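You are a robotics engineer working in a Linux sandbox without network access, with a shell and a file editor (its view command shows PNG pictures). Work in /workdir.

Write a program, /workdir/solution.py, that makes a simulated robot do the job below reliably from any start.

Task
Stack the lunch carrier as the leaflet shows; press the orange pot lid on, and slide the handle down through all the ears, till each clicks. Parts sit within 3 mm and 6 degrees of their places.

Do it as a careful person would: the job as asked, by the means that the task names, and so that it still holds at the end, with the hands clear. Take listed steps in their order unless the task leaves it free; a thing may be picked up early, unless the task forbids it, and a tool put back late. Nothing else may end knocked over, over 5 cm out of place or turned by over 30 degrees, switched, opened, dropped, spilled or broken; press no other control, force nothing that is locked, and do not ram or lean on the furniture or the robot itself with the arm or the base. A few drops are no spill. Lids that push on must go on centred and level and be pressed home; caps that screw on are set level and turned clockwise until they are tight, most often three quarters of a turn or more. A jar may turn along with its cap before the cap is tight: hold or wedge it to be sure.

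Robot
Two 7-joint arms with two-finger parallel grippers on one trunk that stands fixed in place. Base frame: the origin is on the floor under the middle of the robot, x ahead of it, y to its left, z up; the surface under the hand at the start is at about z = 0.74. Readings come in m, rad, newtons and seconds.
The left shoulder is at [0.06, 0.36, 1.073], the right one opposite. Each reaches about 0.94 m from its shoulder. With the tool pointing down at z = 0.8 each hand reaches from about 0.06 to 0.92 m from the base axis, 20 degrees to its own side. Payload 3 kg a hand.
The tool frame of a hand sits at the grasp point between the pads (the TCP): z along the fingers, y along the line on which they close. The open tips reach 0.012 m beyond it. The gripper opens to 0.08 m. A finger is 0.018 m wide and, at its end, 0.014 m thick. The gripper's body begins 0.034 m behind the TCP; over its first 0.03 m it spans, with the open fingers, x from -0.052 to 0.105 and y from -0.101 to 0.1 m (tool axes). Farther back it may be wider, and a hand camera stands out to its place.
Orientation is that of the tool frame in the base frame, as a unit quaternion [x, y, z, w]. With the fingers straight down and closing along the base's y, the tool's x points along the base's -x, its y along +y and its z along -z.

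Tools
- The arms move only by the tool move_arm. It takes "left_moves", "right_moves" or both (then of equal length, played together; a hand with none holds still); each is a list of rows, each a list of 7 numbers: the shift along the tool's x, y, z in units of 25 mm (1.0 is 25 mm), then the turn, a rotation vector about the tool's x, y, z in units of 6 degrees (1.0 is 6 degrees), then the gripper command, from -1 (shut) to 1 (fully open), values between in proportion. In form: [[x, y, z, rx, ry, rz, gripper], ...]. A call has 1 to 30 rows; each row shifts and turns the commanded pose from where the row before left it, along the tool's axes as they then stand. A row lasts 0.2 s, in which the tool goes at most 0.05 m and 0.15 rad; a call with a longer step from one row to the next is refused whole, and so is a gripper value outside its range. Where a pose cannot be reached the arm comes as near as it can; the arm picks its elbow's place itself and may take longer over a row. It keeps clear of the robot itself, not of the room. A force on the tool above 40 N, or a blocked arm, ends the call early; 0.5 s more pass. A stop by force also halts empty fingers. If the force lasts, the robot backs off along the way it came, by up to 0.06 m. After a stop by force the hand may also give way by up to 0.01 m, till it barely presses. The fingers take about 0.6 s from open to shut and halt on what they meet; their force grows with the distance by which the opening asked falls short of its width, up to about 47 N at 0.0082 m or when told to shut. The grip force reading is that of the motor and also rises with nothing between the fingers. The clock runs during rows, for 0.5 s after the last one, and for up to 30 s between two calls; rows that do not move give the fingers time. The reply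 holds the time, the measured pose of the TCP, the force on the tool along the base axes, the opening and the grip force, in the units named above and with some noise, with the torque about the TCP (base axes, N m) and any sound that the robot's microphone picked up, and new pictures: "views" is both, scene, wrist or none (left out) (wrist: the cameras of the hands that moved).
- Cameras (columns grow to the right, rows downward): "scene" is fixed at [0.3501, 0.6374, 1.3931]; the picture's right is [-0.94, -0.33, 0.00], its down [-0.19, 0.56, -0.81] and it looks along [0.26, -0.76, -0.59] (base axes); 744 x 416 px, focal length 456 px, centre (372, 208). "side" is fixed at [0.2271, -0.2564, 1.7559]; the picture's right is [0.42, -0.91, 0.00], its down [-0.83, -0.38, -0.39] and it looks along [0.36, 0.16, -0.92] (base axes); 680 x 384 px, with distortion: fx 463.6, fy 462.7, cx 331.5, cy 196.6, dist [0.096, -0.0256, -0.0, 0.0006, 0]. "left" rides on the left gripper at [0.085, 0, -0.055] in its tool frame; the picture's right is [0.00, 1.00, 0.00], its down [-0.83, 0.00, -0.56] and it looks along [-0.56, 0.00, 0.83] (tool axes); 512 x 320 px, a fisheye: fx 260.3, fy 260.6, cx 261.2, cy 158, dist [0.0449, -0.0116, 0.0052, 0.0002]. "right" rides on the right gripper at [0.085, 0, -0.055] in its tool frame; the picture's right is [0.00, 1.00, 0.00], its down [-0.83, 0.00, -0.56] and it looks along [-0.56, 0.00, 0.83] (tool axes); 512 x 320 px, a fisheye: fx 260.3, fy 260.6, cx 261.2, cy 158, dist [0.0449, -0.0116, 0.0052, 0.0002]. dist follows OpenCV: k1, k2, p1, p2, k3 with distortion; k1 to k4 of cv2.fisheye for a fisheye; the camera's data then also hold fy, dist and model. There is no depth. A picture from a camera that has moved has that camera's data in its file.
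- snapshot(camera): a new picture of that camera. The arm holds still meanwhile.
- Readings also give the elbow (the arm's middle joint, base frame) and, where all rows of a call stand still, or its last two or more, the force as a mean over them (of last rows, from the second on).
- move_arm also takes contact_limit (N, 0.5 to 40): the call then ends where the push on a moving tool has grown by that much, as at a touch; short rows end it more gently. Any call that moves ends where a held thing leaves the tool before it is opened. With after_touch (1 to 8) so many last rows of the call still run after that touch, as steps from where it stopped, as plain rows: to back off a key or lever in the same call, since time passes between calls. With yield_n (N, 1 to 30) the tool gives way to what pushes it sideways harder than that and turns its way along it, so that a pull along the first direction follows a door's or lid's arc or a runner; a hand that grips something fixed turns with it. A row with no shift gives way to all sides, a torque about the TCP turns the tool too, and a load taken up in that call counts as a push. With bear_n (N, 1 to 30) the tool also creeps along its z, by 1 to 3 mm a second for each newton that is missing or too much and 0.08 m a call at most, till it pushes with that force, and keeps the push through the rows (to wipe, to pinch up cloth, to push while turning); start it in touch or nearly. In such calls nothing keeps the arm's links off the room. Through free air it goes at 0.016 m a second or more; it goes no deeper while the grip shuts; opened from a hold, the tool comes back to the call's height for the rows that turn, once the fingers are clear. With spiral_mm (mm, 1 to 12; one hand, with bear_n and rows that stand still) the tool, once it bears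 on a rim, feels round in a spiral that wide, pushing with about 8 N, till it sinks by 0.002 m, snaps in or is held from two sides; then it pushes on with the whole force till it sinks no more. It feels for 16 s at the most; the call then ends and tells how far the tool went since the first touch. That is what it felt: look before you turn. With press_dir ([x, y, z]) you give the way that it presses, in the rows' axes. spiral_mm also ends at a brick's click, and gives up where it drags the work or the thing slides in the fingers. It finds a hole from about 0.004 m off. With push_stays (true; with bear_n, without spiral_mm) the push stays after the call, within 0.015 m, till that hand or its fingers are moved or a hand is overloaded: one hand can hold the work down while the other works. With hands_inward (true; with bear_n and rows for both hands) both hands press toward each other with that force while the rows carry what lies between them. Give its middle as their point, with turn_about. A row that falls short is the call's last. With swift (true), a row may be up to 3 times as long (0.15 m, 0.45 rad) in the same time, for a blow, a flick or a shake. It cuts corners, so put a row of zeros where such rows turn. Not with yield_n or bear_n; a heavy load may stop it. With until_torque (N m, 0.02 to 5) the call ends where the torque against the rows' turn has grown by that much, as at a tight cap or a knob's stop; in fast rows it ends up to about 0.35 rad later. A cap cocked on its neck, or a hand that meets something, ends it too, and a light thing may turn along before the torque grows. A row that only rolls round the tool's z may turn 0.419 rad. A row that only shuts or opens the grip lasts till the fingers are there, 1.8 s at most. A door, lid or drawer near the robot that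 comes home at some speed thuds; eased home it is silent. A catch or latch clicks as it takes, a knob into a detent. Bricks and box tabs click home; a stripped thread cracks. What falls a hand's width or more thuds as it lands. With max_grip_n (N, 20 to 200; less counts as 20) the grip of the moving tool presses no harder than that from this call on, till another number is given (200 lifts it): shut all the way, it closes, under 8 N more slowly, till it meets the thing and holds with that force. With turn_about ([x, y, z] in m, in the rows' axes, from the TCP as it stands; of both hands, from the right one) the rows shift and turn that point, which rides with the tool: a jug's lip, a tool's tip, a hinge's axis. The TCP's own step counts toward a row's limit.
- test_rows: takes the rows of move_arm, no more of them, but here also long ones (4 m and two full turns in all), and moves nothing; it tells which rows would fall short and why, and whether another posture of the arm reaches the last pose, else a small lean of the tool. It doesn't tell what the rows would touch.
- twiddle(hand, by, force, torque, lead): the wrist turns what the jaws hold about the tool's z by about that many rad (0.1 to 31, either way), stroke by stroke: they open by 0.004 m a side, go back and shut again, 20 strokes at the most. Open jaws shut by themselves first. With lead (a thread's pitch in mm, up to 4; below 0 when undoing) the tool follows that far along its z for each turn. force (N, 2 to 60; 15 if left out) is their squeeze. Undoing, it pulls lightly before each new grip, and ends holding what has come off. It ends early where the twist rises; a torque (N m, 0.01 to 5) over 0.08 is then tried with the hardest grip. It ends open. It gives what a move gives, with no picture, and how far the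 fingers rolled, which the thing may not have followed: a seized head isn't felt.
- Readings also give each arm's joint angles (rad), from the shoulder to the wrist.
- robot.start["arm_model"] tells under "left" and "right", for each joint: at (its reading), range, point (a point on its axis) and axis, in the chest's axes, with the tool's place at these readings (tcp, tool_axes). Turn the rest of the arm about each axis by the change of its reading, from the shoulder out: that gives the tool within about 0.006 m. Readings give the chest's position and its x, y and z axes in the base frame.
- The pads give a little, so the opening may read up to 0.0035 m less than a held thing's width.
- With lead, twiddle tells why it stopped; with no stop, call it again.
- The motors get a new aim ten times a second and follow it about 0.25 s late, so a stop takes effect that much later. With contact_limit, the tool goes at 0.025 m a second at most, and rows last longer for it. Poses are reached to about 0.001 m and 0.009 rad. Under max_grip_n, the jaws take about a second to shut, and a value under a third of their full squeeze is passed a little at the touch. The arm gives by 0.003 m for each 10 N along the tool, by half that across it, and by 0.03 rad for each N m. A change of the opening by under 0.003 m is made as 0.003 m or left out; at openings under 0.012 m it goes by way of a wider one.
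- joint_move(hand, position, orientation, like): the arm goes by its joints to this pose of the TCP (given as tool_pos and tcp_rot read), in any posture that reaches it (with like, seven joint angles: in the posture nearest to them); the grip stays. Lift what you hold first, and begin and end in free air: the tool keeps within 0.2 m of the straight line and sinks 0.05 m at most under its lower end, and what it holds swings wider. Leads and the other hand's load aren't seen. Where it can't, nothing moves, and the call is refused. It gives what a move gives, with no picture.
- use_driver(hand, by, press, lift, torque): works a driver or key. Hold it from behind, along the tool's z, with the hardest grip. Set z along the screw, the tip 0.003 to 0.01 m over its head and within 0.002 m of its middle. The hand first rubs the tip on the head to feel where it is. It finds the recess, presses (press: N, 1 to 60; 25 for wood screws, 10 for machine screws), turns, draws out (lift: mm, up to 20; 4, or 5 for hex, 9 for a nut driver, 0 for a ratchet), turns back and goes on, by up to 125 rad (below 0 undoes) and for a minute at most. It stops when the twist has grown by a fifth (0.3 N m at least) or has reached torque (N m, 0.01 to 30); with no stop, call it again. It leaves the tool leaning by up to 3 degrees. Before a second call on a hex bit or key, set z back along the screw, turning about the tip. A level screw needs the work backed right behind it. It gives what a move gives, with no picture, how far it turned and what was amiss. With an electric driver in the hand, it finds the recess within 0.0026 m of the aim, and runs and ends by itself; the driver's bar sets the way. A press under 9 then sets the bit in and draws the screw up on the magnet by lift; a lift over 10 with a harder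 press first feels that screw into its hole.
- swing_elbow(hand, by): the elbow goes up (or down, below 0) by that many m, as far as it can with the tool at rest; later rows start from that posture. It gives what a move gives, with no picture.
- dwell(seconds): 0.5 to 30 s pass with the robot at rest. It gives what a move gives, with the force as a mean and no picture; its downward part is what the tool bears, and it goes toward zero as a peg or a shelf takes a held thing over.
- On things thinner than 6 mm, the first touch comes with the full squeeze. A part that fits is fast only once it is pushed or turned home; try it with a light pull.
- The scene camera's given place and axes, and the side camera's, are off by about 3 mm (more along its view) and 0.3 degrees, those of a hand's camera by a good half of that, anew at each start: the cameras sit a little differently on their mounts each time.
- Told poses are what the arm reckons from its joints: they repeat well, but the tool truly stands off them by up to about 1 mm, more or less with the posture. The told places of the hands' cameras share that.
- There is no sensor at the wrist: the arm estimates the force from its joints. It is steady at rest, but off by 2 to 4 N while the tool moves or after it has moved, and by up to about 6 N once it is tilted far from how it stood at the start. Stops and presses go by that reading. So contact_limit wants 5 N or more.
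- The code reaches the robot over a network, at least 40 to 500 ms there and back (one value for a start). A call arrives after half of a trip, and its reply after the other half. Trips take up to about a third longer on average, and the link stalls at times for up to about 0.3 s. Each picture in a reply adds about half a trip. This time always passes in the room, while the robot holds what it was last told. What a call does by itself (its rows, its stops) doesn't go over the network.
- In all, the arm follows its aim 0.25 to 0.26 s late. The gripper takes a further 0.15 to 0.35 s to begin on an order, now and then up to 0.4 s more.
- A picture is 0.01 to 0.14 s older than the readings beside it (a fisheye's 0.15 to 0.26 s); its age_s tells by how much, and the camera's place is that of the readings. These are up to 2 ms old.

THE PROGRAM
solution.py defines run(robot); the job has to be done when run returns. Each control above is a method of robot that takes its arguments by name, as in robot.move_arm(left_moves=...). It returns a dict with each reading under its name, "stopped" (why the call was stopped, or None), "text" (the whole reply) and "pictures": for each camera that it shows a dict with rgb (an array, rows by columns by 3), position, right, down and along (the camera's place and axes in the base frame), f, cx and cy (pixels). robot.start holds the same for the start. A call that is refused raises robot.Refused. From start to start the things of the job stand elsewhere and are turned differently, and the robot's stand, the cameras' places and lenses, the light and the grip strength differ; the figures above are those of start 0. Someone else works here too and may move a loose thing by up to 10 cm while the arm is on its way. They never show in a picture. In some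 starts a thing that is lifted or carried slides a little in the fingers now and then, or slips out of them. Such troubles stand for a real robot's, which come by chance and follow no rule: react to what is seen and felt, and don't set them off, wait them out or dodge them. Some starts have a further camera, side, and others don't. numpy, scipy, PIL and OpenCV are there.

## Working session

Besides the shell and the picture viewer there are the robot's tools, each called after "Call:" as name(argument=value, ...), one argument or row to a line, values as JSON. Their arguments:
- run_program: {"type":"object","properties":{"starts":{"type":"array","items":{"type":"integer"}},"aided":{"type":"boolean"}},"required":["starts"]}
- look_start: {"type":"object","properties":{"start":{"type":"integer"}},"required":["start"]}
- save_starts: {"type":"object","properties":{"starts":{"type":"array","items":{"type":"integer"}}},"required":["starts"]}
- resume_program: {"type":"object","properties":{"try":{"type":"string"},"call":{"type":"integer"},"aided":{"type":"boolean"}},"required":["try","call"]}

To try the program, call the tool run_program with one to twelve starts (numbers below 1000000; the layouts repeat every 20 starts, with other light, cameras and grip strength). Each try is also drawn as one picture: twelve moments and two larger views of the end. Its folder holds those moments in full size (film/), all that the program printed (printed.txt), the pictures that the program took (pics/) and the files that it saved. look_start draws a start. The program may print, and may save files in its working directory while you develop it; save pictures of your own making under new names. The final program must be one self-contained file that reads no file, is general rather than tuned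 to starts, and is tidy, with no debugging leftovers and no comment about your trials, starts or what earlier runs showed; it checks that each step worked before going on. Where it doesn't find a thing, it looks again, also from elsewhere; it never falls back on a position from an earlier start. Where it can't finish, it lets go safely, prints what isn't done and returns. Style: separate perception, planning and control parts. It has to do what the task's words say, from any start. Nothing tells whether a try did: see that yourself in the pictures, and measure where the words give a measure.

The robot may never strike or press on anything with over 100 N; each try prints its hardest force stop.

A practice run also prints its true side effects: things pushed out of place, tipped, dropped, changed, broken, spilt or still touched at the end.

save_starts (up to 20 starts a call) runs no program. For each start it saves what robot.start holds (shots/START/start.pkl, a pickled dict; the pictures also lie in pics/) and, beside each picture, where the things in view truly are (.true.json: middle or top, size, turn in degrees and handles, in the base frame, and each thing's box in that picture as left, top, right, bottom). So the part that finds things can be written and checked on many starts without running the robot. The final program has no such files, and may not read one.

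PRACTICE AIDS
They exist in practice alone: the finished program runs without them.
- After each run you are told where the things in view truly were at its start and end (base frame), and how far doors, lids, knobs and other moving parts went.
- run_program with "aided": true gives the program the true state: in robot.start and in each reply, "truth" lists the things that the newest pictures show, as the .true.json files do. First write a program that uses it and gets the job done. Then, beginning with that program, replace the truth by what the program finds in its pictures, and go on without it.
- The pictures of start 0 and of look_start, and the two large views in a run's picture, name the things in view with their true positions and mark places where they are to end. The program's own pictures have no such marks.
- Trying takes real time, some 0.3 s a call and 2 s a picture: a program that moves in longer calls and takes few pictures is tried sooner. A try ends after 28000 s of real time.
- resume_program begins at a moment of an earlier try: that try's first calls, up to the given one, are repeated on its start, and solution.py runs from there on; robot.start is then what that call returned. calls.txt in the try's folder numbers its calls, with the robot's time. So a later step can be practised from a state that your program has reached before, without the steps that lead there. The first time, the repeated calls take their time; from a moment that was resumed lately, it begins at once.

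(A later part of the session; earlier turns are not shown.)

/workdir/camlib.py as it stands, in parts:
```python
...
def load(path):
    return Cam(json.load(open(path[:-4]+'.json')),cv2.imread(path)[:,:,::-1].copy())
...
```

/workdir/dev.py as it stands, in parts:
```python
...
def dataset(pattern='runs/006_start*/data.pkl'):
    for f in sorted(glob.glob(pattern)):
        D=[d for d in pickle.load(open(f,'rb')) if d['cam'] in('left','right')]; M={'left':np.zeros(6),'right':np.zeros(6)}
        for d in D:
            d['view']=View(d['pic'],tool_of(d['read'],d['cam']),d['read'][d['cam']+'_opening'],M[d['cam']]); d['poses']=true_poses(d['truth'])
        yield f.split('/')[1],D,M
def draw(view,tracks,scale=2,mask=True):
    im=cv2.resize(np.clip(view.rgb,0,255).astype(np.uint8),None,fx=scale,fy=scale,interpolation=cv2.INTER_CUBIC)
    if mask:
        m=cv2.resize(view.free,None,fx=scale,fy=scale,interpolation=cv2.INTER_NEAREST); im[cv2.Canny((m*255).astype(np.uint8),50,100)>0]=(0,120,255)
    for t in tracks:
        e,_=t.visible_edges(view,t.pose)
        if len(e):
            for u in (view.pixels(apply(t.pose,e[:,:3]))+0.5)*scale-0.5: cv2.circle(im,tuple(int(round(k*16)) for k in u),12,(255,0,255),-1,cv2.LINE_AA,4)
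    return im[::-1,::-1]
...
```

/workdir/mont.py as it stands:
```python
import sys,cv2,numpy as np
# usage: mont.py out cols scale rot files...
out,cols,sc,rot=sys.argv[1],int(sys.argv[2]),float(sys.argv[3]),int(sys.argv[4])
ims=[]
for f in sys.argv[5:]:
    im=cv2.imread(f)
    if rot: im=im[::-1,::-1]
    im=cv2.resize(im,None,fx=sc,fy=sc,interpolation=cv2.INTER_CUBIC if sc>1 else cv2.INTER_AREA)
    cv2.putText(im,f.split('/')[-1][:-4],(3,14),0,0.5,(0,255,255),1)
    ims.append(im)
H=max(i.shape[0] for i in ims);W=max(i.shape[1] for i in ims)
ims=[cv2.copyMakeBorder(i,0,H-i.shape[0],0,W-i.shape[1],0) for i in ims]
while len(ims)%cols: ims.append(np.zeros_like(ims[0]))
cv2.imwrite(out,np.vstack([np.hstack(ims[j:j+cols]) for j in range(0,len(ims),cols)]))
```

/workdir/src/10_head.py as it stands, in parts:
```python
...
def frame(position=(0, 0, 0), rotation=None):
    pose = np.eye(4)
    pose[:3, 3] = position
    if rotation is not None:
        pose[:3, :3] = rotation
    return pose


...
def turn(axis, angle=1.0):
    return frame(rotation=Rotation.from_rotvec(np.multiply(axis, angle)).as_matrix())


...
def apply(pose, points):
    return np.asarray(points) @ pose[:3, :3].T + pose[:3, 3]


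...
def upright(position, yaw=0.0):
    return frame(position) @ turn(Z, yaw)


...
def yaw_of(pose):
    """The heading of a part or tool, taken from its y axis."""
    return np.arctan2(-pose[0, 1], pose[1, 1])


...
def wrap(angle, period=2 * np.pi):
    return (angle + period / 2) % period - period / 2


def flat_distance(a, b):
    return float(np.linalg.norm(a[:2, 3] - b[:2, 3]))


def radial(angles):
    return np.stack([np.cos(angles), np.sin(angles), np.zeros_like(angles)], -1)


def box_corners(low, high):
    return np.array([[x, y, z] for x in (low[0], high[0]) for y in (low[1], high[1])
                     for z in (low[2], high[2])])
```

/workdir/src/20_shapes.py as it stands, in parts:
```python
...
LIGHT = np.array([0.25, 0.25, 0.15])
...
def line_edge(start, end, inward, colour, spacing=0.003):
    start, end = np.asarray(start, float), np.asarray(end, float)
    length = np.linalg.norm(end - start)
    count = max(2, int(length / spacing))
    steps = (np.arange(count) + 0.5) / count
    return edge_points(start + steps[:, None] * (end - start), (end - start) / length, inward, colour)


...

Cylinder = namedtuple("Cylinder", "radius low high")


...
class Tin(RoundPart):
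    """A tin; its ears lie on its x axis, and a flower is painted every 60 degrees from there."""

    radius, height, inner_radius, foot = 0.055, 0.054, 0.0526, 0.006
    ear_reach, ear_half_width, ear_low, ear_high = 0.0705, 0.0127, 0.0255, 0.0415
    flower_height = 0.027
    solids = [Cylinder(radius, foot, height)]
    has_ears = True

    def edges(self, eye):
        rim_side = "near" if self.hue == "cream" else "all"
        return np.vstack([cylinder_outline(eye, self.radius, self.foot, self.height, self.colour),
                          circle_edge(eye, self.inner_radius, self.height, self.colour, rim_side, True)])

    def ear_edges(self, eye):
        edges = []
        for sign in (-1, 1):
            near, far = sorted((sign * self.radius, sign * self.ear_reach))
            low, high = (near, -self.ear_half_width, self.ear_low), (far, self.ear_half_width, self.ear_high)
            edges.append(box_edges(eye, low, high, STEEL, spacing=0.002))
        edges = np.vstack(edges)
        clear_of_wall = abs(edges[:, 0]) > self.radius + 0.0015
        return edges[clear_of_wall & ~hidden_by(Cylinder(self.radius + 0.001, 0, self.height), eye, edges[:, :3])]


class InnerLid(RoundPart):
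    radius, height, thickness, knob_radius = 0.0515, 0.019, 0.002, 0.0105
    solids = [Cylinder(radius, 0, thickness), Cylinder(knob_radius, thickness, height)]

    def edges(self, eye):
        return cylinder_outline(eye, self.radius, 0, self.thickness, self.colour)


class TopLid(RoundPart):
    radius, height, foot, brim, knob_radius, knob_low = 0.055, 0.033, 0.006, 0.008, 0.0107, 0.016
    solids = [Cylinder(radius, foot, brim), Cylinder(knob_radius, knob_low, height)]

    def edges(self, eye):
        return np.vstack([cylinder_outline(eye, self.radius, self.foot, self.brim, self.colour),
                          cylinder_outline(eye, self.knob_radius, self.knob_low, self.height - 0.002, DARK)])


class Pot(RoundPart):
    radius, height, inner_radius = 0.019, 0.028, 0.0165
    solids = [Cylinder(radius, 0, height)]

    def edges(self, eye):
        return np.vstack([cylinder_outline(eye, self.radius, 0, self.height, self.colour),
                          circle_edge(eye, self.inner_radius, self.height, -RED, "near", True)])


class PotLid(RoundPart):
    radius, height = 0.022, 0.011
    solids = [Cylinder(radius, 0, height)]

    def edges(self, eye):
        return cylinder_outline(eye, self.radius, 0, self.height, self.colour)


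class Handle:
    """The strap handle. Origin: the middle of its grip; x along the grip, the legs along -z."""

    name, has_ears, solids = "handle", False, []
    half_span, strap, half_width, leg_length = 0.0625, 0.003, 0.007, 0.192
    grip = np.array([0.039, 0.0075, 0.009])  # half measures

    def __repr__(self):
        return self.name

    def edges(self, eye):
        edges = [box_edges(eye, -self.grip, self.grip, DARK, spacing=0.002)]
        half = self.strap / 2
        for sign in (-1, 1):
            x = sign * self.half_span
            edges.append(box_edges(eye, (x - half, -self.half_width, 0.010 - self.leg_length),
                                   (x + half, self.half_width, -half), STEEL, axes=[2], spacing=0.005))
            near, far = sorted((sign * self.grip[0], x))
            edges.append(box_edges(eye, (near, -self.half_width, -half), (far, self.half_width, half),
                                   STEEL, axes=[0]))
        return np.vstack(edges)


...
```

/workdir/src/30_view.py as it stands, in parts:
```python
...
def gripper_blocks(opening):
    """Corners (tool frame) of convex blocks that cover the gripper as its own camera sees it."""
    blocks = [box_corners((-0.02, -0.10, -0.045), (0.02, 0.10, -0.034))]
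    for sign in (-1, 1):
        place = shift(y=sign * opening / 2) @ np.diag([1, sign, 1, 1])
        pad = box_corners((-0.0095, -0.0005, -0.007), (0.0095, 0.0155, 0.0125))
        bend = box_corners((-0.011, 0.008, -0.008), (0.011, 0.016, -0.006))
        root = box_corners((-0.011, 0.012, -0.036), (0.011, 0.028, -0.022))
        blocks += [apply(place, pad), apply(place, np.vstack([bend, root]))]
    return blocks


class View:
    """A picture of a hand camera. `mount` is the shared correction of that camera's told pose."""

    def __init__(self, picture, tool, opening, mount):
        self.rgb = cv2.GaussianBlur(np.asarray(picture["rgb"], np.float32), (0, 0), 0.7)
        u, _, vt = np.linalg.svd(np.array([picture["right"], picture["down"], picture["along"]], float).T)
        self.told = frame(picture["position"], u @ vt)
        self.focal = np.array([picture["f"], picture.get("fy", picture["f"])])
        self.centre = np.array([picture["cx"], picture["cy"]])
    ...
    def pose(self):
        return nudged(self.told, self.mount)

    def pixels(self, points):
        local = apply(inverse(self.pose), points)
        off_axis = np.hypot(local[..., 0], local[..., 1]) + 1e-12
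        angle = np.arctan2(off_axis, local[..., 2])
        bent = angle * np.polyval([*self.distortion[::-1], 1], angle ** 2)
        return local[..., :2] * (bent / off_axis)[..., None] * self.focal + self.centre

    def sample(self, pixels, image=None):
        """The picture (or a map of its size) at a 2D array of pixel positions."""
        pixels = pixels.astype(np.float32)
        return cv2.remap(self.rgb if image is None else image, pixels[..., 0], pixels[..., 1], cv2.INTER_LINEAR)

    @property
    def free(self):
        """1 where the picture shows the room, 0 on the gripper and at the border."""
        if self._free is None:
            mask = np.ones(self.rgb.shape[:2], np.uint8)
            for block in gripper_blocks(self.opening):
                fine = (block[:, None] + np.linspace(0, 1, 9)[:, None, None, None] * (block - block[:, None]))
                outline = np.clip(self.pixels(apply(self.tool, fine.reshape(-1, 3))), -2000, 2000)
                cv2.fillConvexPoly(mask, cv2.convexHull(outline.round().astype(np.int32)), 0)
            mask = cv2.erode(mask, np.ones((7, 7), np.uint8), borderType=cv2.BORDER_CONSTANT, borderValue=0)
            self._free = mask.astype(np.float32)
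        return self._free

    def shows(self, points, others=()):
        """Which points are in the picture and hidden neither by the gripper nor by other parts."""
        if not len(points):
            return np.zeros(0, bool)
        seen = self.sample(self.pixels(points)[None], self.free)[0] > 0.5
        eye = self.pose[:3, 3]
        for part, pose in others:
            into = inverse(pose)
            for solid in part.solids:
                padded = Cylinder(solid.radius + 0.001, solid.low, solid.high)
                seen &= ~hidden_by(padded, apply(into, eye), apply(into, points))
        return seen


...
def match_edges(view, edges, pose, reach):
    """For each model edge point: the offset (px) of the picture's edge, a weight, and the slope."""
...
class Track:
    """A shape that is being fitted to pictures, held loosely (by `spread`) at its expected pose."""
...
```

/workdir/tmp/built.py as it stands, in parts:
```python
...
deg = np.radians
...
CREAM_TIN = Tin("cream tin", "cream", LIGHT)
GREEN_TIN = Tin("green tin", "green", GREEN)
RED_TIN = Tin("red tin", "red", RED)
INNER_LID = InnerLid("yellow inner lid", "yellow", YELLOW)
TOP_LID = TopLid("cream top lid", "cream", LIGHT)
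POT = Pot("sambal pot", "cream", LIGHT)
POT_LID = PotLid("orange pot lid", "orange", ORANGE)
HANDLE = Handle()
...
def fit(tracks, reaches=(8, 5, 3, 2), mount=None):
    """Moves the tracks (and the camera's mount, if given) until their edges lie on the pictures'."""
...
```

View /workdir/start0/pics/000_scene.png

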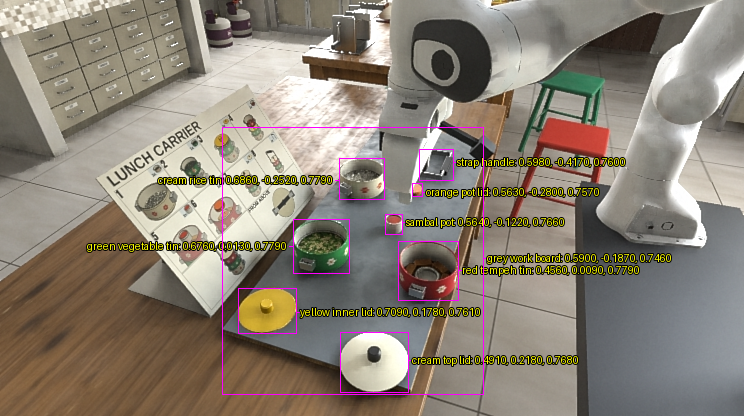

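```bash
cd /workdir && ls runs/006_start21 runs/006_start21/pics | head -60; python mont.py tmp/a.png 2 1.3 1 $(ls runs/006_start21/pics/*{left,right}.png | sort | sed -n 3,6p); cat shots/0/pics/000_scene.true.json | head -c 3500
```

```text
runs/006_start21:
calls.txt
data.pkl
film
film.png
pics
printed.txt
solution.py

runs/006_start21/pics:
000_left.json
000_left.png
000_right.json
000_right.png
000_scene.json
000_scene.png
000_side.json
000_side.png
002_left.json
002_left.png
004_right.json
004_right.png
007_left.json
007_left.png
009_right.json
009_right.png
013_right.json
013_right.png
016_right.json
016_right.png
018_right.json
018_right.png
020_right.json
020_right.png
023_right.json
023_right.png
027_left.json
027_left.png
030_left.json
030_left.png
032_left.json
032_left.png
035_left.json
035_left.png
{"time_s": 0.0, "things": [{"name": "cream rice tin", "centre": [0.686, -0.252, 0.779], "size": [0.141, 0.11, 0.054], "yaw": 72.0, "tilt": 0, "foot_top_z": [0.752, 0.806], "box": [339, 158, 384, 199]}, {"name": "green vegetable tin", "centre": [0.676, 0.013, 0.779], "size": [0.141, 0.11, 0.054], "yaw": -90.0, "tilt": 0, "foot_top_z": [0.752, 0.806], "box": [293, 219, 349, 273]}, {"name": "yellow inner lid", "centre": [0.709, 0.178, 0.761], "size": [0.103, 0.103, 0.019], "yaw": -18.0, "tilt": 0, "foot_top_z": [0.752, 0.771], "box": [238, 288, 296, 333]}, {"name": "red tempeh tin", "centre": [0.456, 0.009, 0.779], "size": [0.141, 0.11, 0.054], "yaw": 86.0, "tilt": 0, "foot_top_z": [0.752, 0.806], "box": [398, 241, 458, 300]}, {"name": "sambal pot", "centre": [0.564, -0.122, 0.766], "size": [0.038, 0.038, 0.028], "yaw": 119.0, "tilt": 0, "foot_top_z": [0.752, 0.78], "box": [385, 214, 402, 234]}, {"name": "cream top lid", "centre": [0.491, 0.218, 0.768], "size": [0.11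, 0.11, 0.033], "yaw": 180.0, "tilt": 0, "foot_top_z": [0.752, 0.785], "box": [340, 332, 408, 392]}, {"name": "orange pot lid", "centre": [0.563, -0.28, 0.757], "size": [0.044, 0.044, 0.011], "yaw": 32.0, "tilt": 0, "foot_top_z": [0.752, 0.763], "box": [412, 183, 422, 196]}, {"name": "strap handle", "centre": [0.598, -0.417, 0.76], "size": [0.128, 0.015, 0.201], "yaw": -90.0, "tilt": 90, "foot_top_z": [0.752, 0.767], "box": [419, 149, 453, 180]}, {"name": "grey work board", "centre": [0.59, -0.187, 0.746], "size": [0.86, 0.34, 0.012], "yaw": -90.0, "tilt": 0, "foot_top_z": [0.74, 0.752], "box": [222, 127, 483, 394]}]}
```

View /workdir/tmp/a.png

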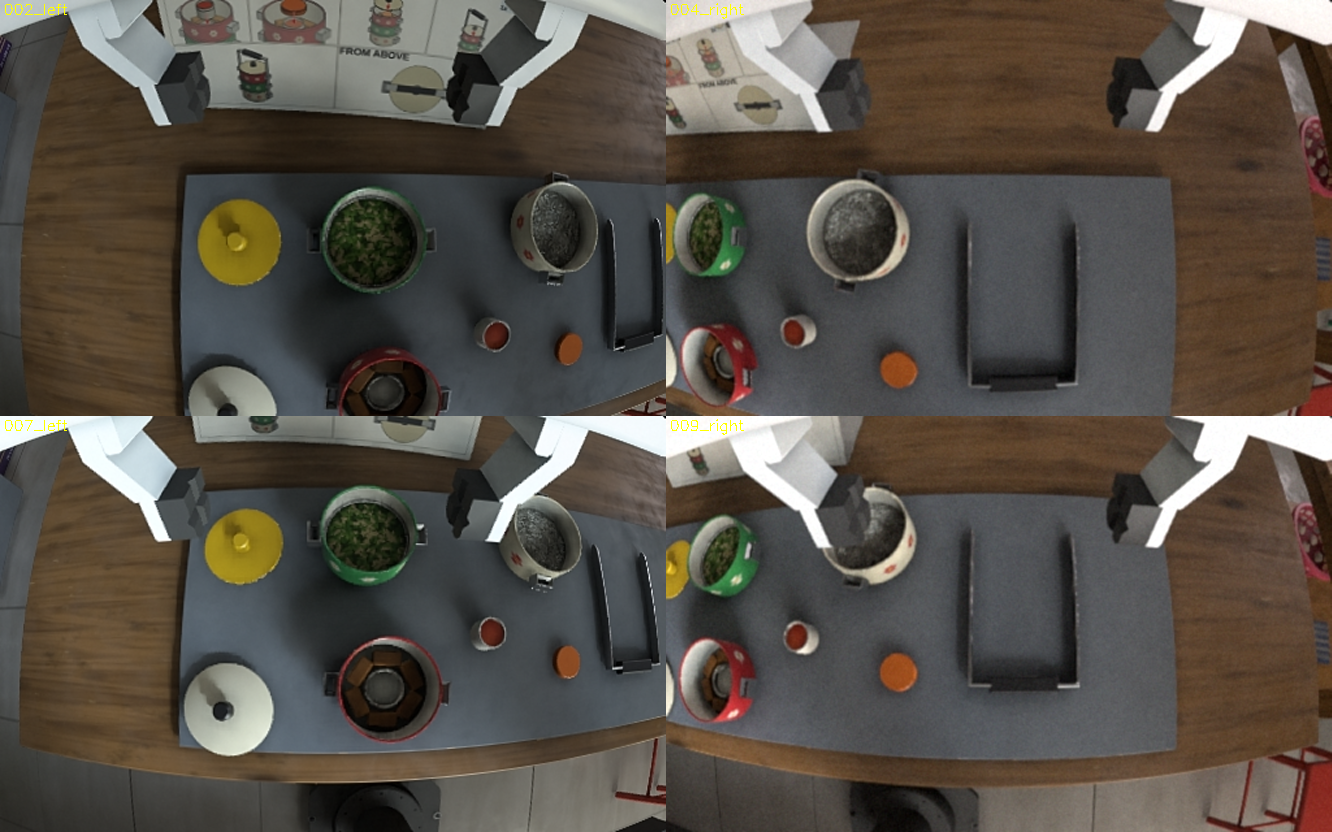

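```bash
cd /workdir && cat runs/006_start21/printed.txt | head -30; cat runs/006_start21/calls.txt | head; python t5.py | tail -5
```

```text
1 1.6 s move_arm
2 1.9 s snapshot
3 4.0 s move_arm
4 4.3 s snapshot
5 6.1 s move_arm
6 6.3 s snapshot
7 8.9 s move_arm
8 9.2 s snapshot
9 12.2 s move_arm
10 14.8 s move_arm
006_start32 left [ 2.35 -0.33  1.01 -2.44 -3.29  4.05] [0.71 0.64 0.99 0.69 0.62]
006_start32 right [ 0.61 -0.33  0.08 -4.72 -6.92  5.71] [0.9  0.59 0.99 0.63 0.82]
006_start34 left [-0.93 -0.37 -0.6  -1.79  4.4  -2.  ] [0.82 0.66 0.98 0.61 0.42]
006_start34 right [ 1.38  1.47  0.92 -2.99 -8.65 -4.12] [0.93 0.57 0.97 0.64 0.87]
[ 0.5   0.15 -0.05 -2.4  -0.55  0.39] [1.01 1.01 1.64 2.66 3.85 3.16]
```

View /workdir/tmp/b.png

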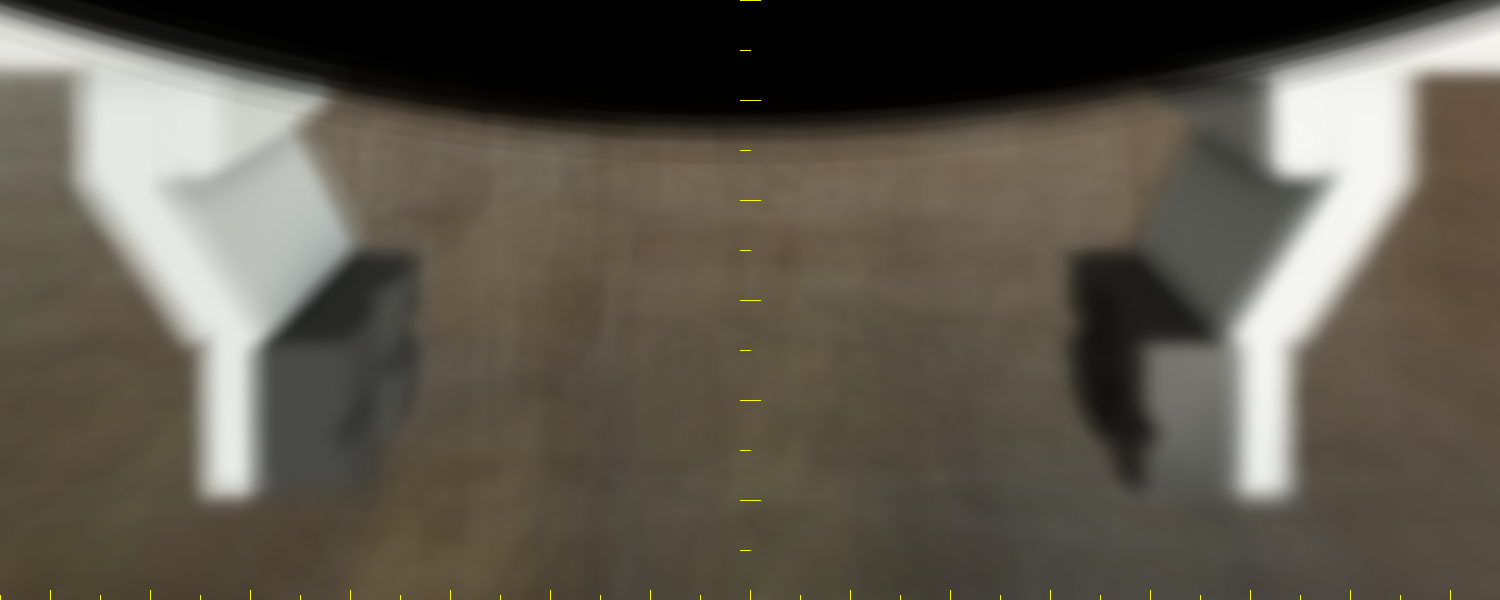

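```bash
cd /workdir
cat > t6.py <<'E'
from dev import *
CAL=pickle.load(open('tmp/cal.pkl','rb'))
def ring(r,z,n=24): a=radial(np.linspace(0,2*np.pi,n,endpoint=False)); return r*a+z*Z,a
S={}
for name,D,M in dataset():
    for h in M: M[h][:]=CAL[name,h]
    for d in D:
        if d['tag']!='survey': continue
        v=d['view']; eye=v.pose[:3,3]
        gx,gy=np.meshgrid(np.arange(0.45,0.72,0.005),np.arange(-0.45,0.2,0.005)); P=np.stack([gx,gy,0*gx+0.752],-1).reshape(-1,3)
        c=v.sample(v.pixels(P)[None])[0][v.shows(P)]; c=c[c[:,2]>0.95*c[:,0]]; b=np.median(c,0)
        S.setdefault('board_rgb',[]).append(b[None])
        S.setdefault('board',[]).append(c[::20]/b)
        def add(k,T,p,n=None):
            P=apply(T,p); ok=v.shows(P,[(q,U) for q,U in d['poses'].items() if U is not T])
            if n is not None:
                e=eye-P; ok&=((n@T[:3,:3].T)*e).sum(1)/np.linalg.norm(e,axis=1)>0.25
            if ok.any(): S.setdefault(k,[]).append((v.sample(v.pixels(P)[None])[0][ok]+1)/(b+1))
        for p,T in d['poses'].items():
            if isinstance(p,Tin):
                for z in (0.013,0.047): add(p.name+' wall',T,*ring(0.055,z))
                add(p.name+' rim',T,ring(0.0538,0.054)[0])
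                q,n=ring(0.0526,0.046); add(p.name+' inner',T,q,-n)
            if p is INNER_LID: add('yellow',T,ring(0.042,0.002)[0])
            if p is TOP_LID: add('toplid',T,ring(0.044,0.008)[0]); add('knob',T,ring(0.004,0.030)[0])
            if p is POT: add('potwall',T,*ring(0.019,0.014)); add('sambal',T,ring(0.005,0.021)[0])
            if p is POT_LID: add('orange',T,ring(0.015,0.011)[0])
            if p is HANDLE: add('grip',T,np.array([[x,0.0075,0] for x in np.linspace(-0.03,0.03,9)]))
        w=np.array([[x,y,0.74] for x in np.arange(0.5,0.7,0.02) for y in (0.48,0.5)]); add('wood',np.eye(4),w)
for k,c in S.items():
    c=np.vstack(c)
    if k=='board_rgb': print(k,np.percentile(c,[0,50,100],axis=0),np.percentile(np.log(c[:,0]/c[:,2]),[0,50,100]),np.percentile(np.log(c[:,0]/c[:,1]),[0,50,100])); continue
    L=np.log(np.maximum(c,0.01)); f=np.c_[L[:,0]-L[:,1],L[:,1]-L[:,2],np.log(c.max(1))]
    q=np.percentile(f,[5,50,95],axis=0)
    print(f'{k:18s} n{len(c):5d} R/G',q[:,0],'G/B',q[:,1],'max',q[:,2])
E
python t6.py
```

```text
board_rgb [[ 43.95  56.32  42.87]
 [ 73.48  77.97  78.41]
 [ 98.19 103.89 101.13]] [-0.16 -0.05  0.02] [-0.69 -0.06  0.01]
board              n10123 R/G [-0.04  0.01  0.04] G/B [-0.03 -0.01  0.09] max [-0.72  0.02  0.32]
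cream tin wall     n  444 R/G [0.05 0.09 0.7 ] G/B [-0.28  0.18  0.26] max [-0.43  0.41  1.1 ]
cream tin rim      n  896 R/G [0.05 0.08 0.64] G/B [-0.33  0.12  0.18] max [0.15 0.54 1.03]
cream tin inner    n  339 R/G [0.04 0.08 0.73] G/B [-0.29  0.13  0.2 ] max [-0.11  0.43  0.96]
green tin wall     n  489 R/G [-0.8  -0.67  0.02] G/B [0.03 0.55 0.64] max [-0.84  0.09  0.6 ]
green tin rim      n  959 R/G [-0.6  -0.24  0.06] G/B [0.14 0.32 0.63] max [-0.31  0.08  0.52]
green tin inner    n  370 R/G [-0.06  0.02  0.07] G/B [0.09 0.14 0.31] max [-0.44  0.49  0.89]
yellow             n  935 R/G [0.22 0.27 0.85] G/B [1.11 1.56 1.79] max [0.45 0.65 1.19]
red tin wall       n  478 R/G [0.17 1.18 1.44] G/B [-0.06  0.02  0.16] max [-0.63  0.13  0.86]
red tin rim        n  925 R/G [0.3  0.57 1.19] G/B [-0.03  0.06  0.26] max [-0.11  0.29  0.69]
red tin inner      n  357 R/G [0.06 0.17 0.42] G/B [0.04 0.11 0.19] max [-0.21  0.47  1.04]
potwall            n  312 R/G [0.04 0.08 0.52] G/B [-0.12  0.1   0.16] max [-0.27  0.14  0.94]
sambal             n 1050 R/G [0.79 1.   1.16] G/B [0.15 0.44 0.57] max [0.25 0.45 0.62]
toplid             n  641 R/G [0.05 0.07 0.11] G/B [0.11 0.16 0.19] max [0.38 0.71 1.06]
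knob               n  553 R/G [0.01 0.05 0.1 ] G/B [-0.04  0.03  0.12] max [-1.19 -0.83 -0.46]
orange             n 1081 R/G [0.54 0.7  0.77] G/B [0.31 0.88 1.06] max [0.65 0.77 0.92]
wood               n  480 R/G [0.3  0.34 0.95] G/B [-0.08  0.45  0.52] max [-0.1   0.16  1.11]
grip               n  279 R/G [0.02 0.06 0.09] G/B [-0.02  0.01  0.04] max [-0.9  -0.7  -0.43]
```

```bash
cd /workdir && python - <<'E'
import re
s=open('src/20_shapes.py').read()
s=s.replace('''Cylinder = namedtuple("Cylinder", "radius low high")
''','''Patch = namedtuple("Patch", "hue points normals")  # spots of one hue on a part or beside it
Cylinder = namedtuple("Cylinder", "radius low high")


def ring_patch(hue, radius, height, facing=0, count=12):
    """Spots on a circle, on a face that looks up (facing 0), outward (1) or inward (-1)."""
    out = radial(np.linspace(0, 2 * np.pi, count, endpoint=False))
    return Patch(hue, radius * out + height * Z, facing * out if facing else np.tile(Z, (count, 1)))
''')
s=s.replace('''    has_ears = True

    def edges(self, eye):
        rim_side''','''    has_ears = True

    @property
    def patches(self):
        return [ring_patch(self.hue, self.radius, 0.013, 1), ring_patch(self.hue, self.radius, 0.047, 1),
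                ring_patch("cream", self.inner_radius, 0.047, -1), ring_patch("board", 0.064, 0, 1)]

    def edges(self, eye):
        rim_side''')
s=s.replace('''Cylinder(knob_radius, thickness, height)]
''','''Cylinder(knob_radius, thickness, height)]
    patches = [ring_patch("yellow", 0.045, thickness), ring_patch("yellow", 0.025, thickness),
               ring_patch("board", 0.059, 0)]
''')
s=s.replace('''Cylinder(knob_radius, knob_low, height)]
''','''Cylinder(knob_radius, knob_low, height)]
    patches = [ring_patch("cream", 0.047, brim), ring_patch("cream", 0.030, 0.012),
               ring_patch("dark", 0.004, 0.028, count=4), ring_patch("board", 0.064, 0)]
''')
s=s.replace('''    radius, height, inner_radius = 0.019, 0.028, 0.0165
    solids = [Cylinder(radius, 0, height)]
''','''    radius, height, inner_radius = 0.019, 0.028, 0.0165
    solids = [Cylinder(radius, 0, height)]
    patches = [ring_patch("cream", radius, 0.014, 1), ring_patch("sambal", 0.005, 0.021, count=4),
               ring_patch("board", 0.027, 0, 1)]
''')
s=s.replace('''    radius, height = 0.022, 0.011
    solids = [Cylinder(radius, 0, height)]
''','''    radius, height = 0.022, 0.011
    solids = [Cylinder(radius, 0, height)]
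    patches = [ring_patch("orange", 0.016, height), ring_patch("board", 0.034, 0)]
''')
s=s.replace('''    grip = np.array([0.039, 0.0075, 0.009])  # half measures
''','''    grip = np.array([0.039, 0.0075, 0.009])  # half measures
    patches = [Patch("dark", np.array([[x, 0.005, 0] for x in np.linspace(-0.033, 0.033, 7)]), Y),
               Patch("board", np.array([[x, -0.0075, z] for x in (-0.03, 0, 0.03) for z in (-0.024, 0.024)]), Y)]
''')
open('src/20_shapes.py','w').write(s)

s=open('src/30_view.py').read()
s=s.replace('''    blocks = [box_corners((-0.02, -0.10, -0.045), (0.02, 0.10, -0.034))]
''','''    blocks = [box_corners((-0.02, y, -0.045), (0.02, y + 0.02, -0.034)) for y in np.arange(-0.1, 0.09, 0.02)]
''')
s=s.replace('''class View:''','''def finger_edges(opening):
    """The edges of the white fingers (tool frame) on the side that faces the camera."""
    edges = []
    for sign in (-1, 1):
        for start, end, inward in (((0.0148, -0.004), (0.0148, 0.008), -Y), ((0.0092, -0.004), (0.0092, 0.008), Y),
                                   ((0.0105, 0.0097), (0.0135, 0.0097), -Z),
                                   ((0.0170, -0.0067), (0.0266, -0.0205), -Y)):
            ends = [(0.009, sign * (opening / 2 + out), z) for out, z in (start, end)]
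            edges.append(line_edge(*ends, inward * [1, sign, 1], LIGHT, 0.0007))
    return np.vstack(edges)


class View:''')
open('src/30_view.py','w').write(s)
E
cat > t7.py <<'E'
from dev import *
CAL=pickle.load(open('tmp/cal.pkl','rb'))
R=[]
for name,D,M in dataset():
    for h in M: M[h][:]=CAL[name,h]
    for d in D:
        if d['tag']!='survey': continue
        v=d['view']; e=finger_edges(v.opening)
        off,w,sl=match_edges(v,e,v.tool,3)
        R.append(off/np.linalg.norm(sl@v.tool[:3,:3][:,1:],axis=1)*1000)
R=np.array(R); 
i=0
for n in [17,17,4,24]*2:
    print(n,np.median(R[:,i:i+n],0)[[0,n//2,-1]],R[:,i:i+n].mean(1).mean().round(2),R[:,i:i+n].mean(1).std().round(2)); i+=n
print(R.shape)
E
python t7.py
```

```text
17 [0.27 0.35 0.28] 0.18 0.83
17 [-0.13 -0.15 -0.41] -0.23 0.71
4 [0.12 0.25 0.26] 0.06 0.71
24 [0.43 0.46 0.26] 0.32 0.83
17 [-0.02 -0.06 -0.01] 0.03 0.84
17 [-0.02  0.14  0.35] 0.12 0.79
4 [-0.17 -0.01  0.03] -0.1 0.78
24 [-0.27 -0.18 -0.24] -0.09 0.87
(48, 124)
```

```bash
cd /workdir && cat > src/40_find.py <<'E'


# Ranges of log(R/G), log(G/B) and log brightness, each taken against the colour of the board.
HUES = {"board": ((-0.10, -0.10, -1.2), (0.10, 0.12, 0.5)),
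        "cream": ((0.01, 0.06, -0.5), (0.26, 0.32, 3)),
        "green": ((-3, 0.15, -1.5), (-0.3, 3, 3)),
        "yellow": ((0.05, 0.8, -0.3), (0.5, 6, 3)),
        "red": ((0.65, -0.4, -1.2), (4, 0.3, 3)),
        "sambal": ((0.6, 0.05, -0.6), (2, 0.9, 3)),
        "orange": ((0.45, 0.6, 0.0), (1.0, 3, 3)),
        "dark": ((-0.2, -0.2, -4), (0.2, 0.2, -0.38))}

WORK_AREA = np.mgrid[0.28:0.96:0.005, -0.72:0.56:0.005].transpose(1, 2, 0)
WORK_MIDDLE = np.mgrid[0.50:0.70:0.005, -0.50:0.15:0.005].transpose(1, 2, 0).reshape(-1, 2)


def colour_measures(rgb):
    logs = np.log(rgb + 1.0)
    return np.stack([logs[..., 0] - logs[..., 1], logs[..., 1] - logs[..., 2], logs.max(-1)], -1)


def hue_maps(view, level):
    """For each hue a map of where the picture shows it. The board is the commonest colour ahead."""
    points = np.column_stack([WORK_MIDDLE, np.full(len(WORK_MIDDLE), level)])
    colours = view.sample(view.pixels(points)[None])[0][view.shows(points)]
    measures = colour_measures(colours)
    tint = np.median(measures[:, :2], axis=0)
    for width in (0.2, 0.1, 0.06):
        alike = np.linalg.norm(measures[:, :2] - tint, axis=1) < width
        tint = np.median(measures[alike, :2], axis=0) if alike.any() else tint
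    board = np.median(colours[alike] if alike.any() else colours, axis=0)
    measures = colour_measures((view.rgb + 1) * 100 / (board + 1) - 1) - [0, 0, np.log(100)]
    return {hue: ((measures > low) & (measures < high)).all(-1).astype(np.float32)
            for hue, (low, high) in HUES.items()}


def colour_match(part, views, maps, places, attitude):
    """For each place (rows of x, y, z): how well the pictures show the part's colours there, 0 to 1."""
    match = np.ones(len(places))
    for patch in part.patches:
        points = places[:, None] + apply(attitude, patch.points)
        normals = apply(attitude, patch.normals)
        hits, count = np.zeros(len(places)), np.zeros(len(places))
        for view, hues in zip(views, maps):
            sight = view.pose[:3, 3] - points
            facing = (sight * normals).sum(-1) > 0.2 * np.linalg.norm(sight, axis=-1)
            pixels = view.pixels(points)
            seen = facing * view.sample(pixels, view.free)
            hits += (seen * view.sample(pixels, hues[patch.hue])).sum(1)
            count += seen.sum(1)
        share = hits / (count + 1)
        match *= 0.4 + 0.6 * share if patch.hue == "board" else share
    return match ** (1 / len(part.patches))


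def lying(part, position, yaw=0.0):
    """The pose of a part that rests on a level surface at this position."""
    if part is HANDLE:
        return upright(np.add(position, (0, 0, HANDLE.grip[1])), yaw) @ turn(X, np.pi / 2)
    return upright(position, yaw)


def loose_spread(part, place=0.02, height=0.0005, tilt=0.001, yaw=0.2):
    """How far a part that lies about may be off its expected pose, in the part's own axes."""
    if part is HANDLE:
        return np.array([place, height, place, tilt, yaw, tilt])
    return np.array([place, place, height, tilt, tilt, 1e-4])


def likely_places(part, views, maps, level, others):
    """The best few poses of the part by its colours, each with its match."""
    places = np.dstack([WORK_AREA, np.full(WORK_AREA.shape[:2], level)]).reshape(-1, 3)
    for other, pose in others:
        if other is not HANDLE and not (other is RED_TIN and part in (POT, POT_LID)):
            places = places[np.linalg.norm(places[:, :2] - pose[:2, 3], axis=1) > other.radius + 0.005]
    yaws = [0.0]
    if part is HANDLE:
        dark = sum(view.sample(view.pixels(places + 0.012 * Z)[None], hues["dark"])[0] for view, hues in zip(views, maps))
        places, yaws = places[dark > 0.3 * len(views)], deg(np.arange(0, 180, 10))
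        if not len(places):
            return []
    starts = [lying(part, (0, 0, 0), yaw) for yaw in yaws]
    matches = np.array([colour_match(part, views, maps, places + start[:3, 3], frame(rotation=start[:3, :3]))
                        for start in starts])
    found, best = [], matches.max(0)
    while len(found) < (10 if part is HANDLE else 4) and best.max() > max(0.25, 0.5 * matches.max()):
        index = best.argmax()
        yaw = yaws[matches[:, index].argmax()]
        for flip in (0, np.pi) if part is HANDLE else (0,):
            found.append((lying(part, places[index], yaw + flip), best[index]))
        best[np.linalg.norm(places - places[index], axis=1) < 0.025] = 0
    return found


def search(part, views, maps, level, others):
    """Looks for a loose part all over the work area. Gives its pose, or None."""
    best, best_score = None, 0.2
    for pose, match in likely_places(part, views, maps, level, others):
        track = Track(part.edges, pose, views, loose_spread(part, height=0.003, tilt=0.1 if part is TOP_LID else 0.01), others)
        fit([track], (10, 8, 5, 3, 2))
        SCORES.append((match, track.support, track.pose))
        if match * track.support > best_score:
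            best, best_score = track.pose, match * track.support
    return best
SCORES=[]
E
cat > t8.py <<'E'
from dev import *
import time
for name,D,M in dataset():
    S=[d for d in D if d['tag']=='survey']; V=[d['view'] for d in S]
    for h in M:
        fit([Track(lambda eye,v=d['view']:finger_edges(v.opening),d['view'].tool,[d['view']],[1e-6]*6,behind_gripper=False) for d in S if d['cam']==h],(14,10,6,3,2),M[h])
    for v in V: v._free=None
    maps=[hue_maps(v,0.75) for v in V]
    t0=time.time(); found={}; out=name
    for p in [INNER_LID,TOP_LID,GREEN_TIN,RED_TIN,POT_LID,CREAM_TIN,POT,HANDLE]:
        SCORES.clear()
        T=search(p,V,maps,0.752,list(found.items()))
        sc=sorted([(m*s,m,s) for m,s,_ in SCORES],reverse=True)
        if T is None: out+=f' | {p.name[:7]} NONE {np.round(sc[:1],2)}'; continue
        found[p]=T; tr=S[0]['poses'].get(p)
        e=np.linalg.norm((T-tr)[:3,3])*1000 if tr is not None else -1
        sec=[m*s for m,s,U in SCORES if flat_distance(U,T)>0.01 or (p is HANDLE and abs(wrap(yaw_of(U@turn(X,-np.pi/2))-yaw_of(T@turn(X,-np.pi/2))))>0.3)]
        out+=f' | {p.name[:7]} {e:.1f} {sc[0][1]:.2f}*{sc[0][2]:.2f}/{max(sec+[0]):.2f}'
    print(out,f'{time.time()-t0:.0f}s')
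E
python t8.py
```

```text
Traceback (most recent call last):
  File "/workdir/t8.py", line 12, in <module>
    T=search(p,V,maps,0.752,list(found.items()))
  File "/workdir/tmp/built.py", line 599, in search
    for pose, match in likely_places(part, views, maps, level, others):
                       ~~~~~~~~~~~~~^^^^^^^^^^^^^^^^^^^^^^^^^^^^^^^^^^
  File "/workdir/tmp/built.py", line 584, in likely_places
    matches = np.array([colour_match(part, views, maps, places + start[:3, 3], frame(rotation=start[:3, :3]))
                        ~~~~~~~~~~~~^^^^^^^^^^^^^^^^^^^^^^^^^^^^^^^^^^^^^^^^^^^^^^^^^^^^^^^^^^^^^^^^^^^^^^^^^
  File "/workdir/tmp/built.py", line 549, in colour_match
    seen = facing * view.sample(pixels, view.free)
                    ~~~~~~~~~~~^^^^^^^^^^^^^^^^^^^
  File "/workdir/tmp/built.py", line 367, in sample
    return cv2.remap(self.rgb if image is None else image, pixels[..., 0], pixels[..., 1], cv2.INTER_LINEAR)
           ~~~~~~~~~^^^^^^^^^^^^^^^^^^^^^^^^^^^^^^^^^^^^^^^^^^^^^^^^^^^^^^^^^^^^^^^^^^^^^^^^^^^^^^^^^^^^^^^^
cv2.error: OpenCV(4.12.0) /io/opencv/modules/imgproc/src/imgwarp.cpp:1713: error: (-215:Assertion failed) dst.cols < SHRT_MAX && dst.rows < SHRT_MAX && src.cols < SHRT_MAX && src.rows < SHRT_MAX in function 'remap'
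```

```bash
cd /workdir && python - <<'E'
s=open('src/30_view.py').read()
s=s.replace('''    def sample(self, pixels, image=None):
        """The picture (or a map of its size) at a 2D array of pixel positions."""
        pixels = pixels.astype(np.float32)
        return cv2.remap(self.rgb if image is None else image, pixels[..., 0], pixels[..., 1], cv2.INTER_LINEAR)
''','''    def sample(self, pixels):
        """The picture's colours at a 2D array of positions between its pixels."""
        pixels = pixels.astype(np.float32)
        return cv2.remap(self.rgb, pixels[..., 0], pixels[..., 1], cv2.INTER_LINEAR)

    def nearest(self, points):
        """The rows and columns of the pixels that are nearest to the points' images."""
        pixels = np.clip(self.pixels(points).round(), 0, np.array(self.rgb.shape[1::-1]) - 1).astype(int)
        return pixels[..., 1], pixels[..., 0]
''')
s=s.replace('''        if not len(points):
            return np.zeros(0, bool)
        seen = self.sample(self.pixels(points)[None], self.free)[0] > 0.5
''','''        seen = self.free[self.nearest(points)]
''')
s=s.replace("self._free = mask.astype(np.float32)","self._free = mask.astype(bool)").replace("1 where the picture shows the room, 0 on the gripper and at the border.","True where the picture shows the room, False on the gripper and at the border.")
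open('src/30_view.py','w').write(s)
s=open('src/40_find.py').read()
s=s.replace("colours = view.sample(view.pixels(points)[None])[0][view.shows(points)]","colours = view.rgb[view.nearest(points[view.shows(points)])]")
s=s.replace('''            pixels = view.pixels(points)
            seen = facing * view.sample(pixels, view.free)
            hits += (seen * view.sample(pixels, hues[patch.hue])).sum(1)
''','''            pixels = view.nearest(points)
            seen = facing & view.free[pixels]
            hits += (seen & hues[patch.hue][pixels]).sum(1)
''')
s=s.replace('''.all(-1).astype(np.float32)
            for hue''','''.all(-1)
            for hue''')
s=s.replace('''dark = sum(view.sample(view.pixels(places + 0.012 * Z)[None], hues["dark"])[0] for view, hues in zip(views, maps))''','''dark = sum(hues["dark"][view.nearest(places + 0.012 * Z)] for view, hues in zip(views, maps))''')
s=s.replace('''    return {hue: ((measures > low) & (measures < high)).all(-1)
            for hue, (low, high) in HUES.items()}''','''    return {hue: ((measures > low) & (measures < high)).all(-1) & view.free for hue, (low, high) in HUES.items()}''')
open('src/40_find.py','w').write(s)
s=open('dev.py').read()
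s=s.replace("cv2.resize(view.free,None","cv2.resize(view.free.astype(np.uint8),None")
open('dev.py','w').write(s)
E
python t8.py
```

```text
006_start20 | yellow  1.9 0.91*0.99/0.00 | cream t 1.2 0.91*0.99/0.23 | green t 0.4 0.68*0.68/0.10 | red tin 0.3 0.79*0.73/0.00 | orange  2.4 0.78*0.80/0.00 | cream t 0.6 0.90*0.86/0.20 | sambal  0.4 0.94*0.89/0.18 | handle 4.1 0.95*0.64/0.36 11s
006_start21 | yellow  1.8 0.89*0.84/0.00 | cream t 1.8 0.89*0.99/0.23 | green t 1.2 0.83*0.72/0.00 | red tin 1.5 0.82*0.74/0.00 | orange  2.3 0.93*0.80/0.00 | cream t 1.8 0.94*0.93/0.18 | sambal  1.3 0.95*0.92/0.15 | handle 3.1 0.97*0.67/0.57 10s
006_start22 | yellow  1.9 0.95*0.99/0.00 | cream t 1.6 0.85*0.97/0.21 | green t 1.8 0.74*0.64/0.05 | red tin 1.1 0.79*0.70/0.04 | orange  2.6 0.91*0.65/0.00 | cream t 0.9 0.86*0.90/0.08 | sambal  0.7 0.93*0.87/0.21 | handle 114.4 0.94*0.34/0.29 10s
006_start23 | yellow  2.0 0.94*0.96/0.00 | cream t -1.0 0.79*0.97/0.13 | green t 1.1 0.70*0.69/0.03 | red tin 1.9 0.73*0.70/0.05 | orange  2.8 0.88*0.73/0.00 | cream t 1.5 0.82*0.88/0.22 | sambal  2.2 0.93*0.81/0.20 | handle 93.0 0.97*0.40/0.38 11s
006_start24 | yellow  3.5 0.85*0.75/0.00 | cream t 1.6 0.89*0.99/0.32 | green t 4.7 0.81*0.58/0.00 | red tin 3.4 0.83*0.55/0.00 | orange  2.5 0.96*0.72/0.07 | cream t 4.6 0.88*0.76/0.21 | sambal  3.7 0.95*0.73/0.13 | handle 7.3 0.97*0.54/0.40 11s
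006_start25 | yellow  1.4 0.87*0.84/0.00 | cream t 1.3 0.92*0.99/0.10 | green t 2.0 0.56*0.65/0.05 | red tin 1.0 0.77*0.65/0.04 | orange  2.0 0.87*0.87/0.00 | cream t 2.1 0.85*0.89/0.09 | sambal  2.2 0.95*0.91/0.10 | handle 86.8 0.97*0.36/0.34 10s
006_start26 | yellow  1.1 0.94*0.97/0.00 | cream t 1.2 0.91*0.98/0.15 | green t 1.4 0.71*0.68/0.08 | red tin 0.8 0.75*0.70/0.10 | orange  3.4 0.85*0.81/0.00 | cream t 1.2 0.94*0.92/0.06 | sambal  0.9 0.94*0.83/0.11 | handle 89.5 0.97*0.36/0.35 11s
006_start27 | yellow  1.0 0.93*0.87/0.00 | cream t 0.5 0.85*0.99/0.26 | green t 2.8 0.72*0.53/0.04 | red tin 2.9 0.71*0.57/0.08 | orange  5.5 0.86*0.68/0.00 | cream t 4.0 0.89*0.88/0.18 | sambal  5.5 0.92*0.71/0.15 | handle 91.3 0.97*0.34/0.29 11s
006_start28 | yellow  1.4 0.88*0.74/0.00 | cream t 1.7 0.91*0.94/0.10 | green t 4.2 0.83*0.65/0.00 | red tin 4.5 0.85*0.71/0.09 | orange  3.4 0.91*0.75/0.00 | cream t 1.5 0.93*0.94/0.19 | sambal  3.6 0.86*0.88/0.22 | handle 1.3 0.97*0.58/0.40 10s
006_start29 | yellow  1.7 0.89*0.99/0.00 | cream t 0.9 0.88*0.98/0.08 | green t 2.9 0.67*0.62/0.00 | red tin 1.5 0.68*0.71/0.03 | orange  2.6 0.87*0.67/0.00 | cream t 397.4 0.81*0.26/0.17 | sambal  2.3 0.88*0.72/0.20 | handle 83.2 0.96*0.35/0.32 9s
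006_start32 | yellow  2.9 0.92*0.83/0.00 | cream t 3.6 0.86*0.85/0.12 | green t 2.8 0.69*0.54/0.03 | red tin 1.8 0.66*0.50/0.04 | orange  5.4 0.71*0.60/0.00 | cream t 2.2 0.86*0.72/0.17 | sambal  1.7 0.89*0.62/0.15 | handle 100.2 0.96*0.41/0.39 8s
006_start34 | yellow  5.1 0.89*0.98/0.00 | cream t 1.7 0.88*0.92/0.06 | green t 5.4 0.68*0.60/0.06 | red tin 3.1 0.79*0.67/0.04 | orange  0.8 0.80*0.81/0.00 | cream t 3.8 0.94*0.86/0.05 | sambal  2.8 0.92*0.74/0.18 | handle 91.1 0.97*0.39/0.34 11s
```

```bash
cd /workdir && python mont.py tmp/a.png 2 1.3 1 $(ls runs/006_start29/pics/*{left,right}.png | sort | sed -n 3,6p)
```

```text
(no output)
```

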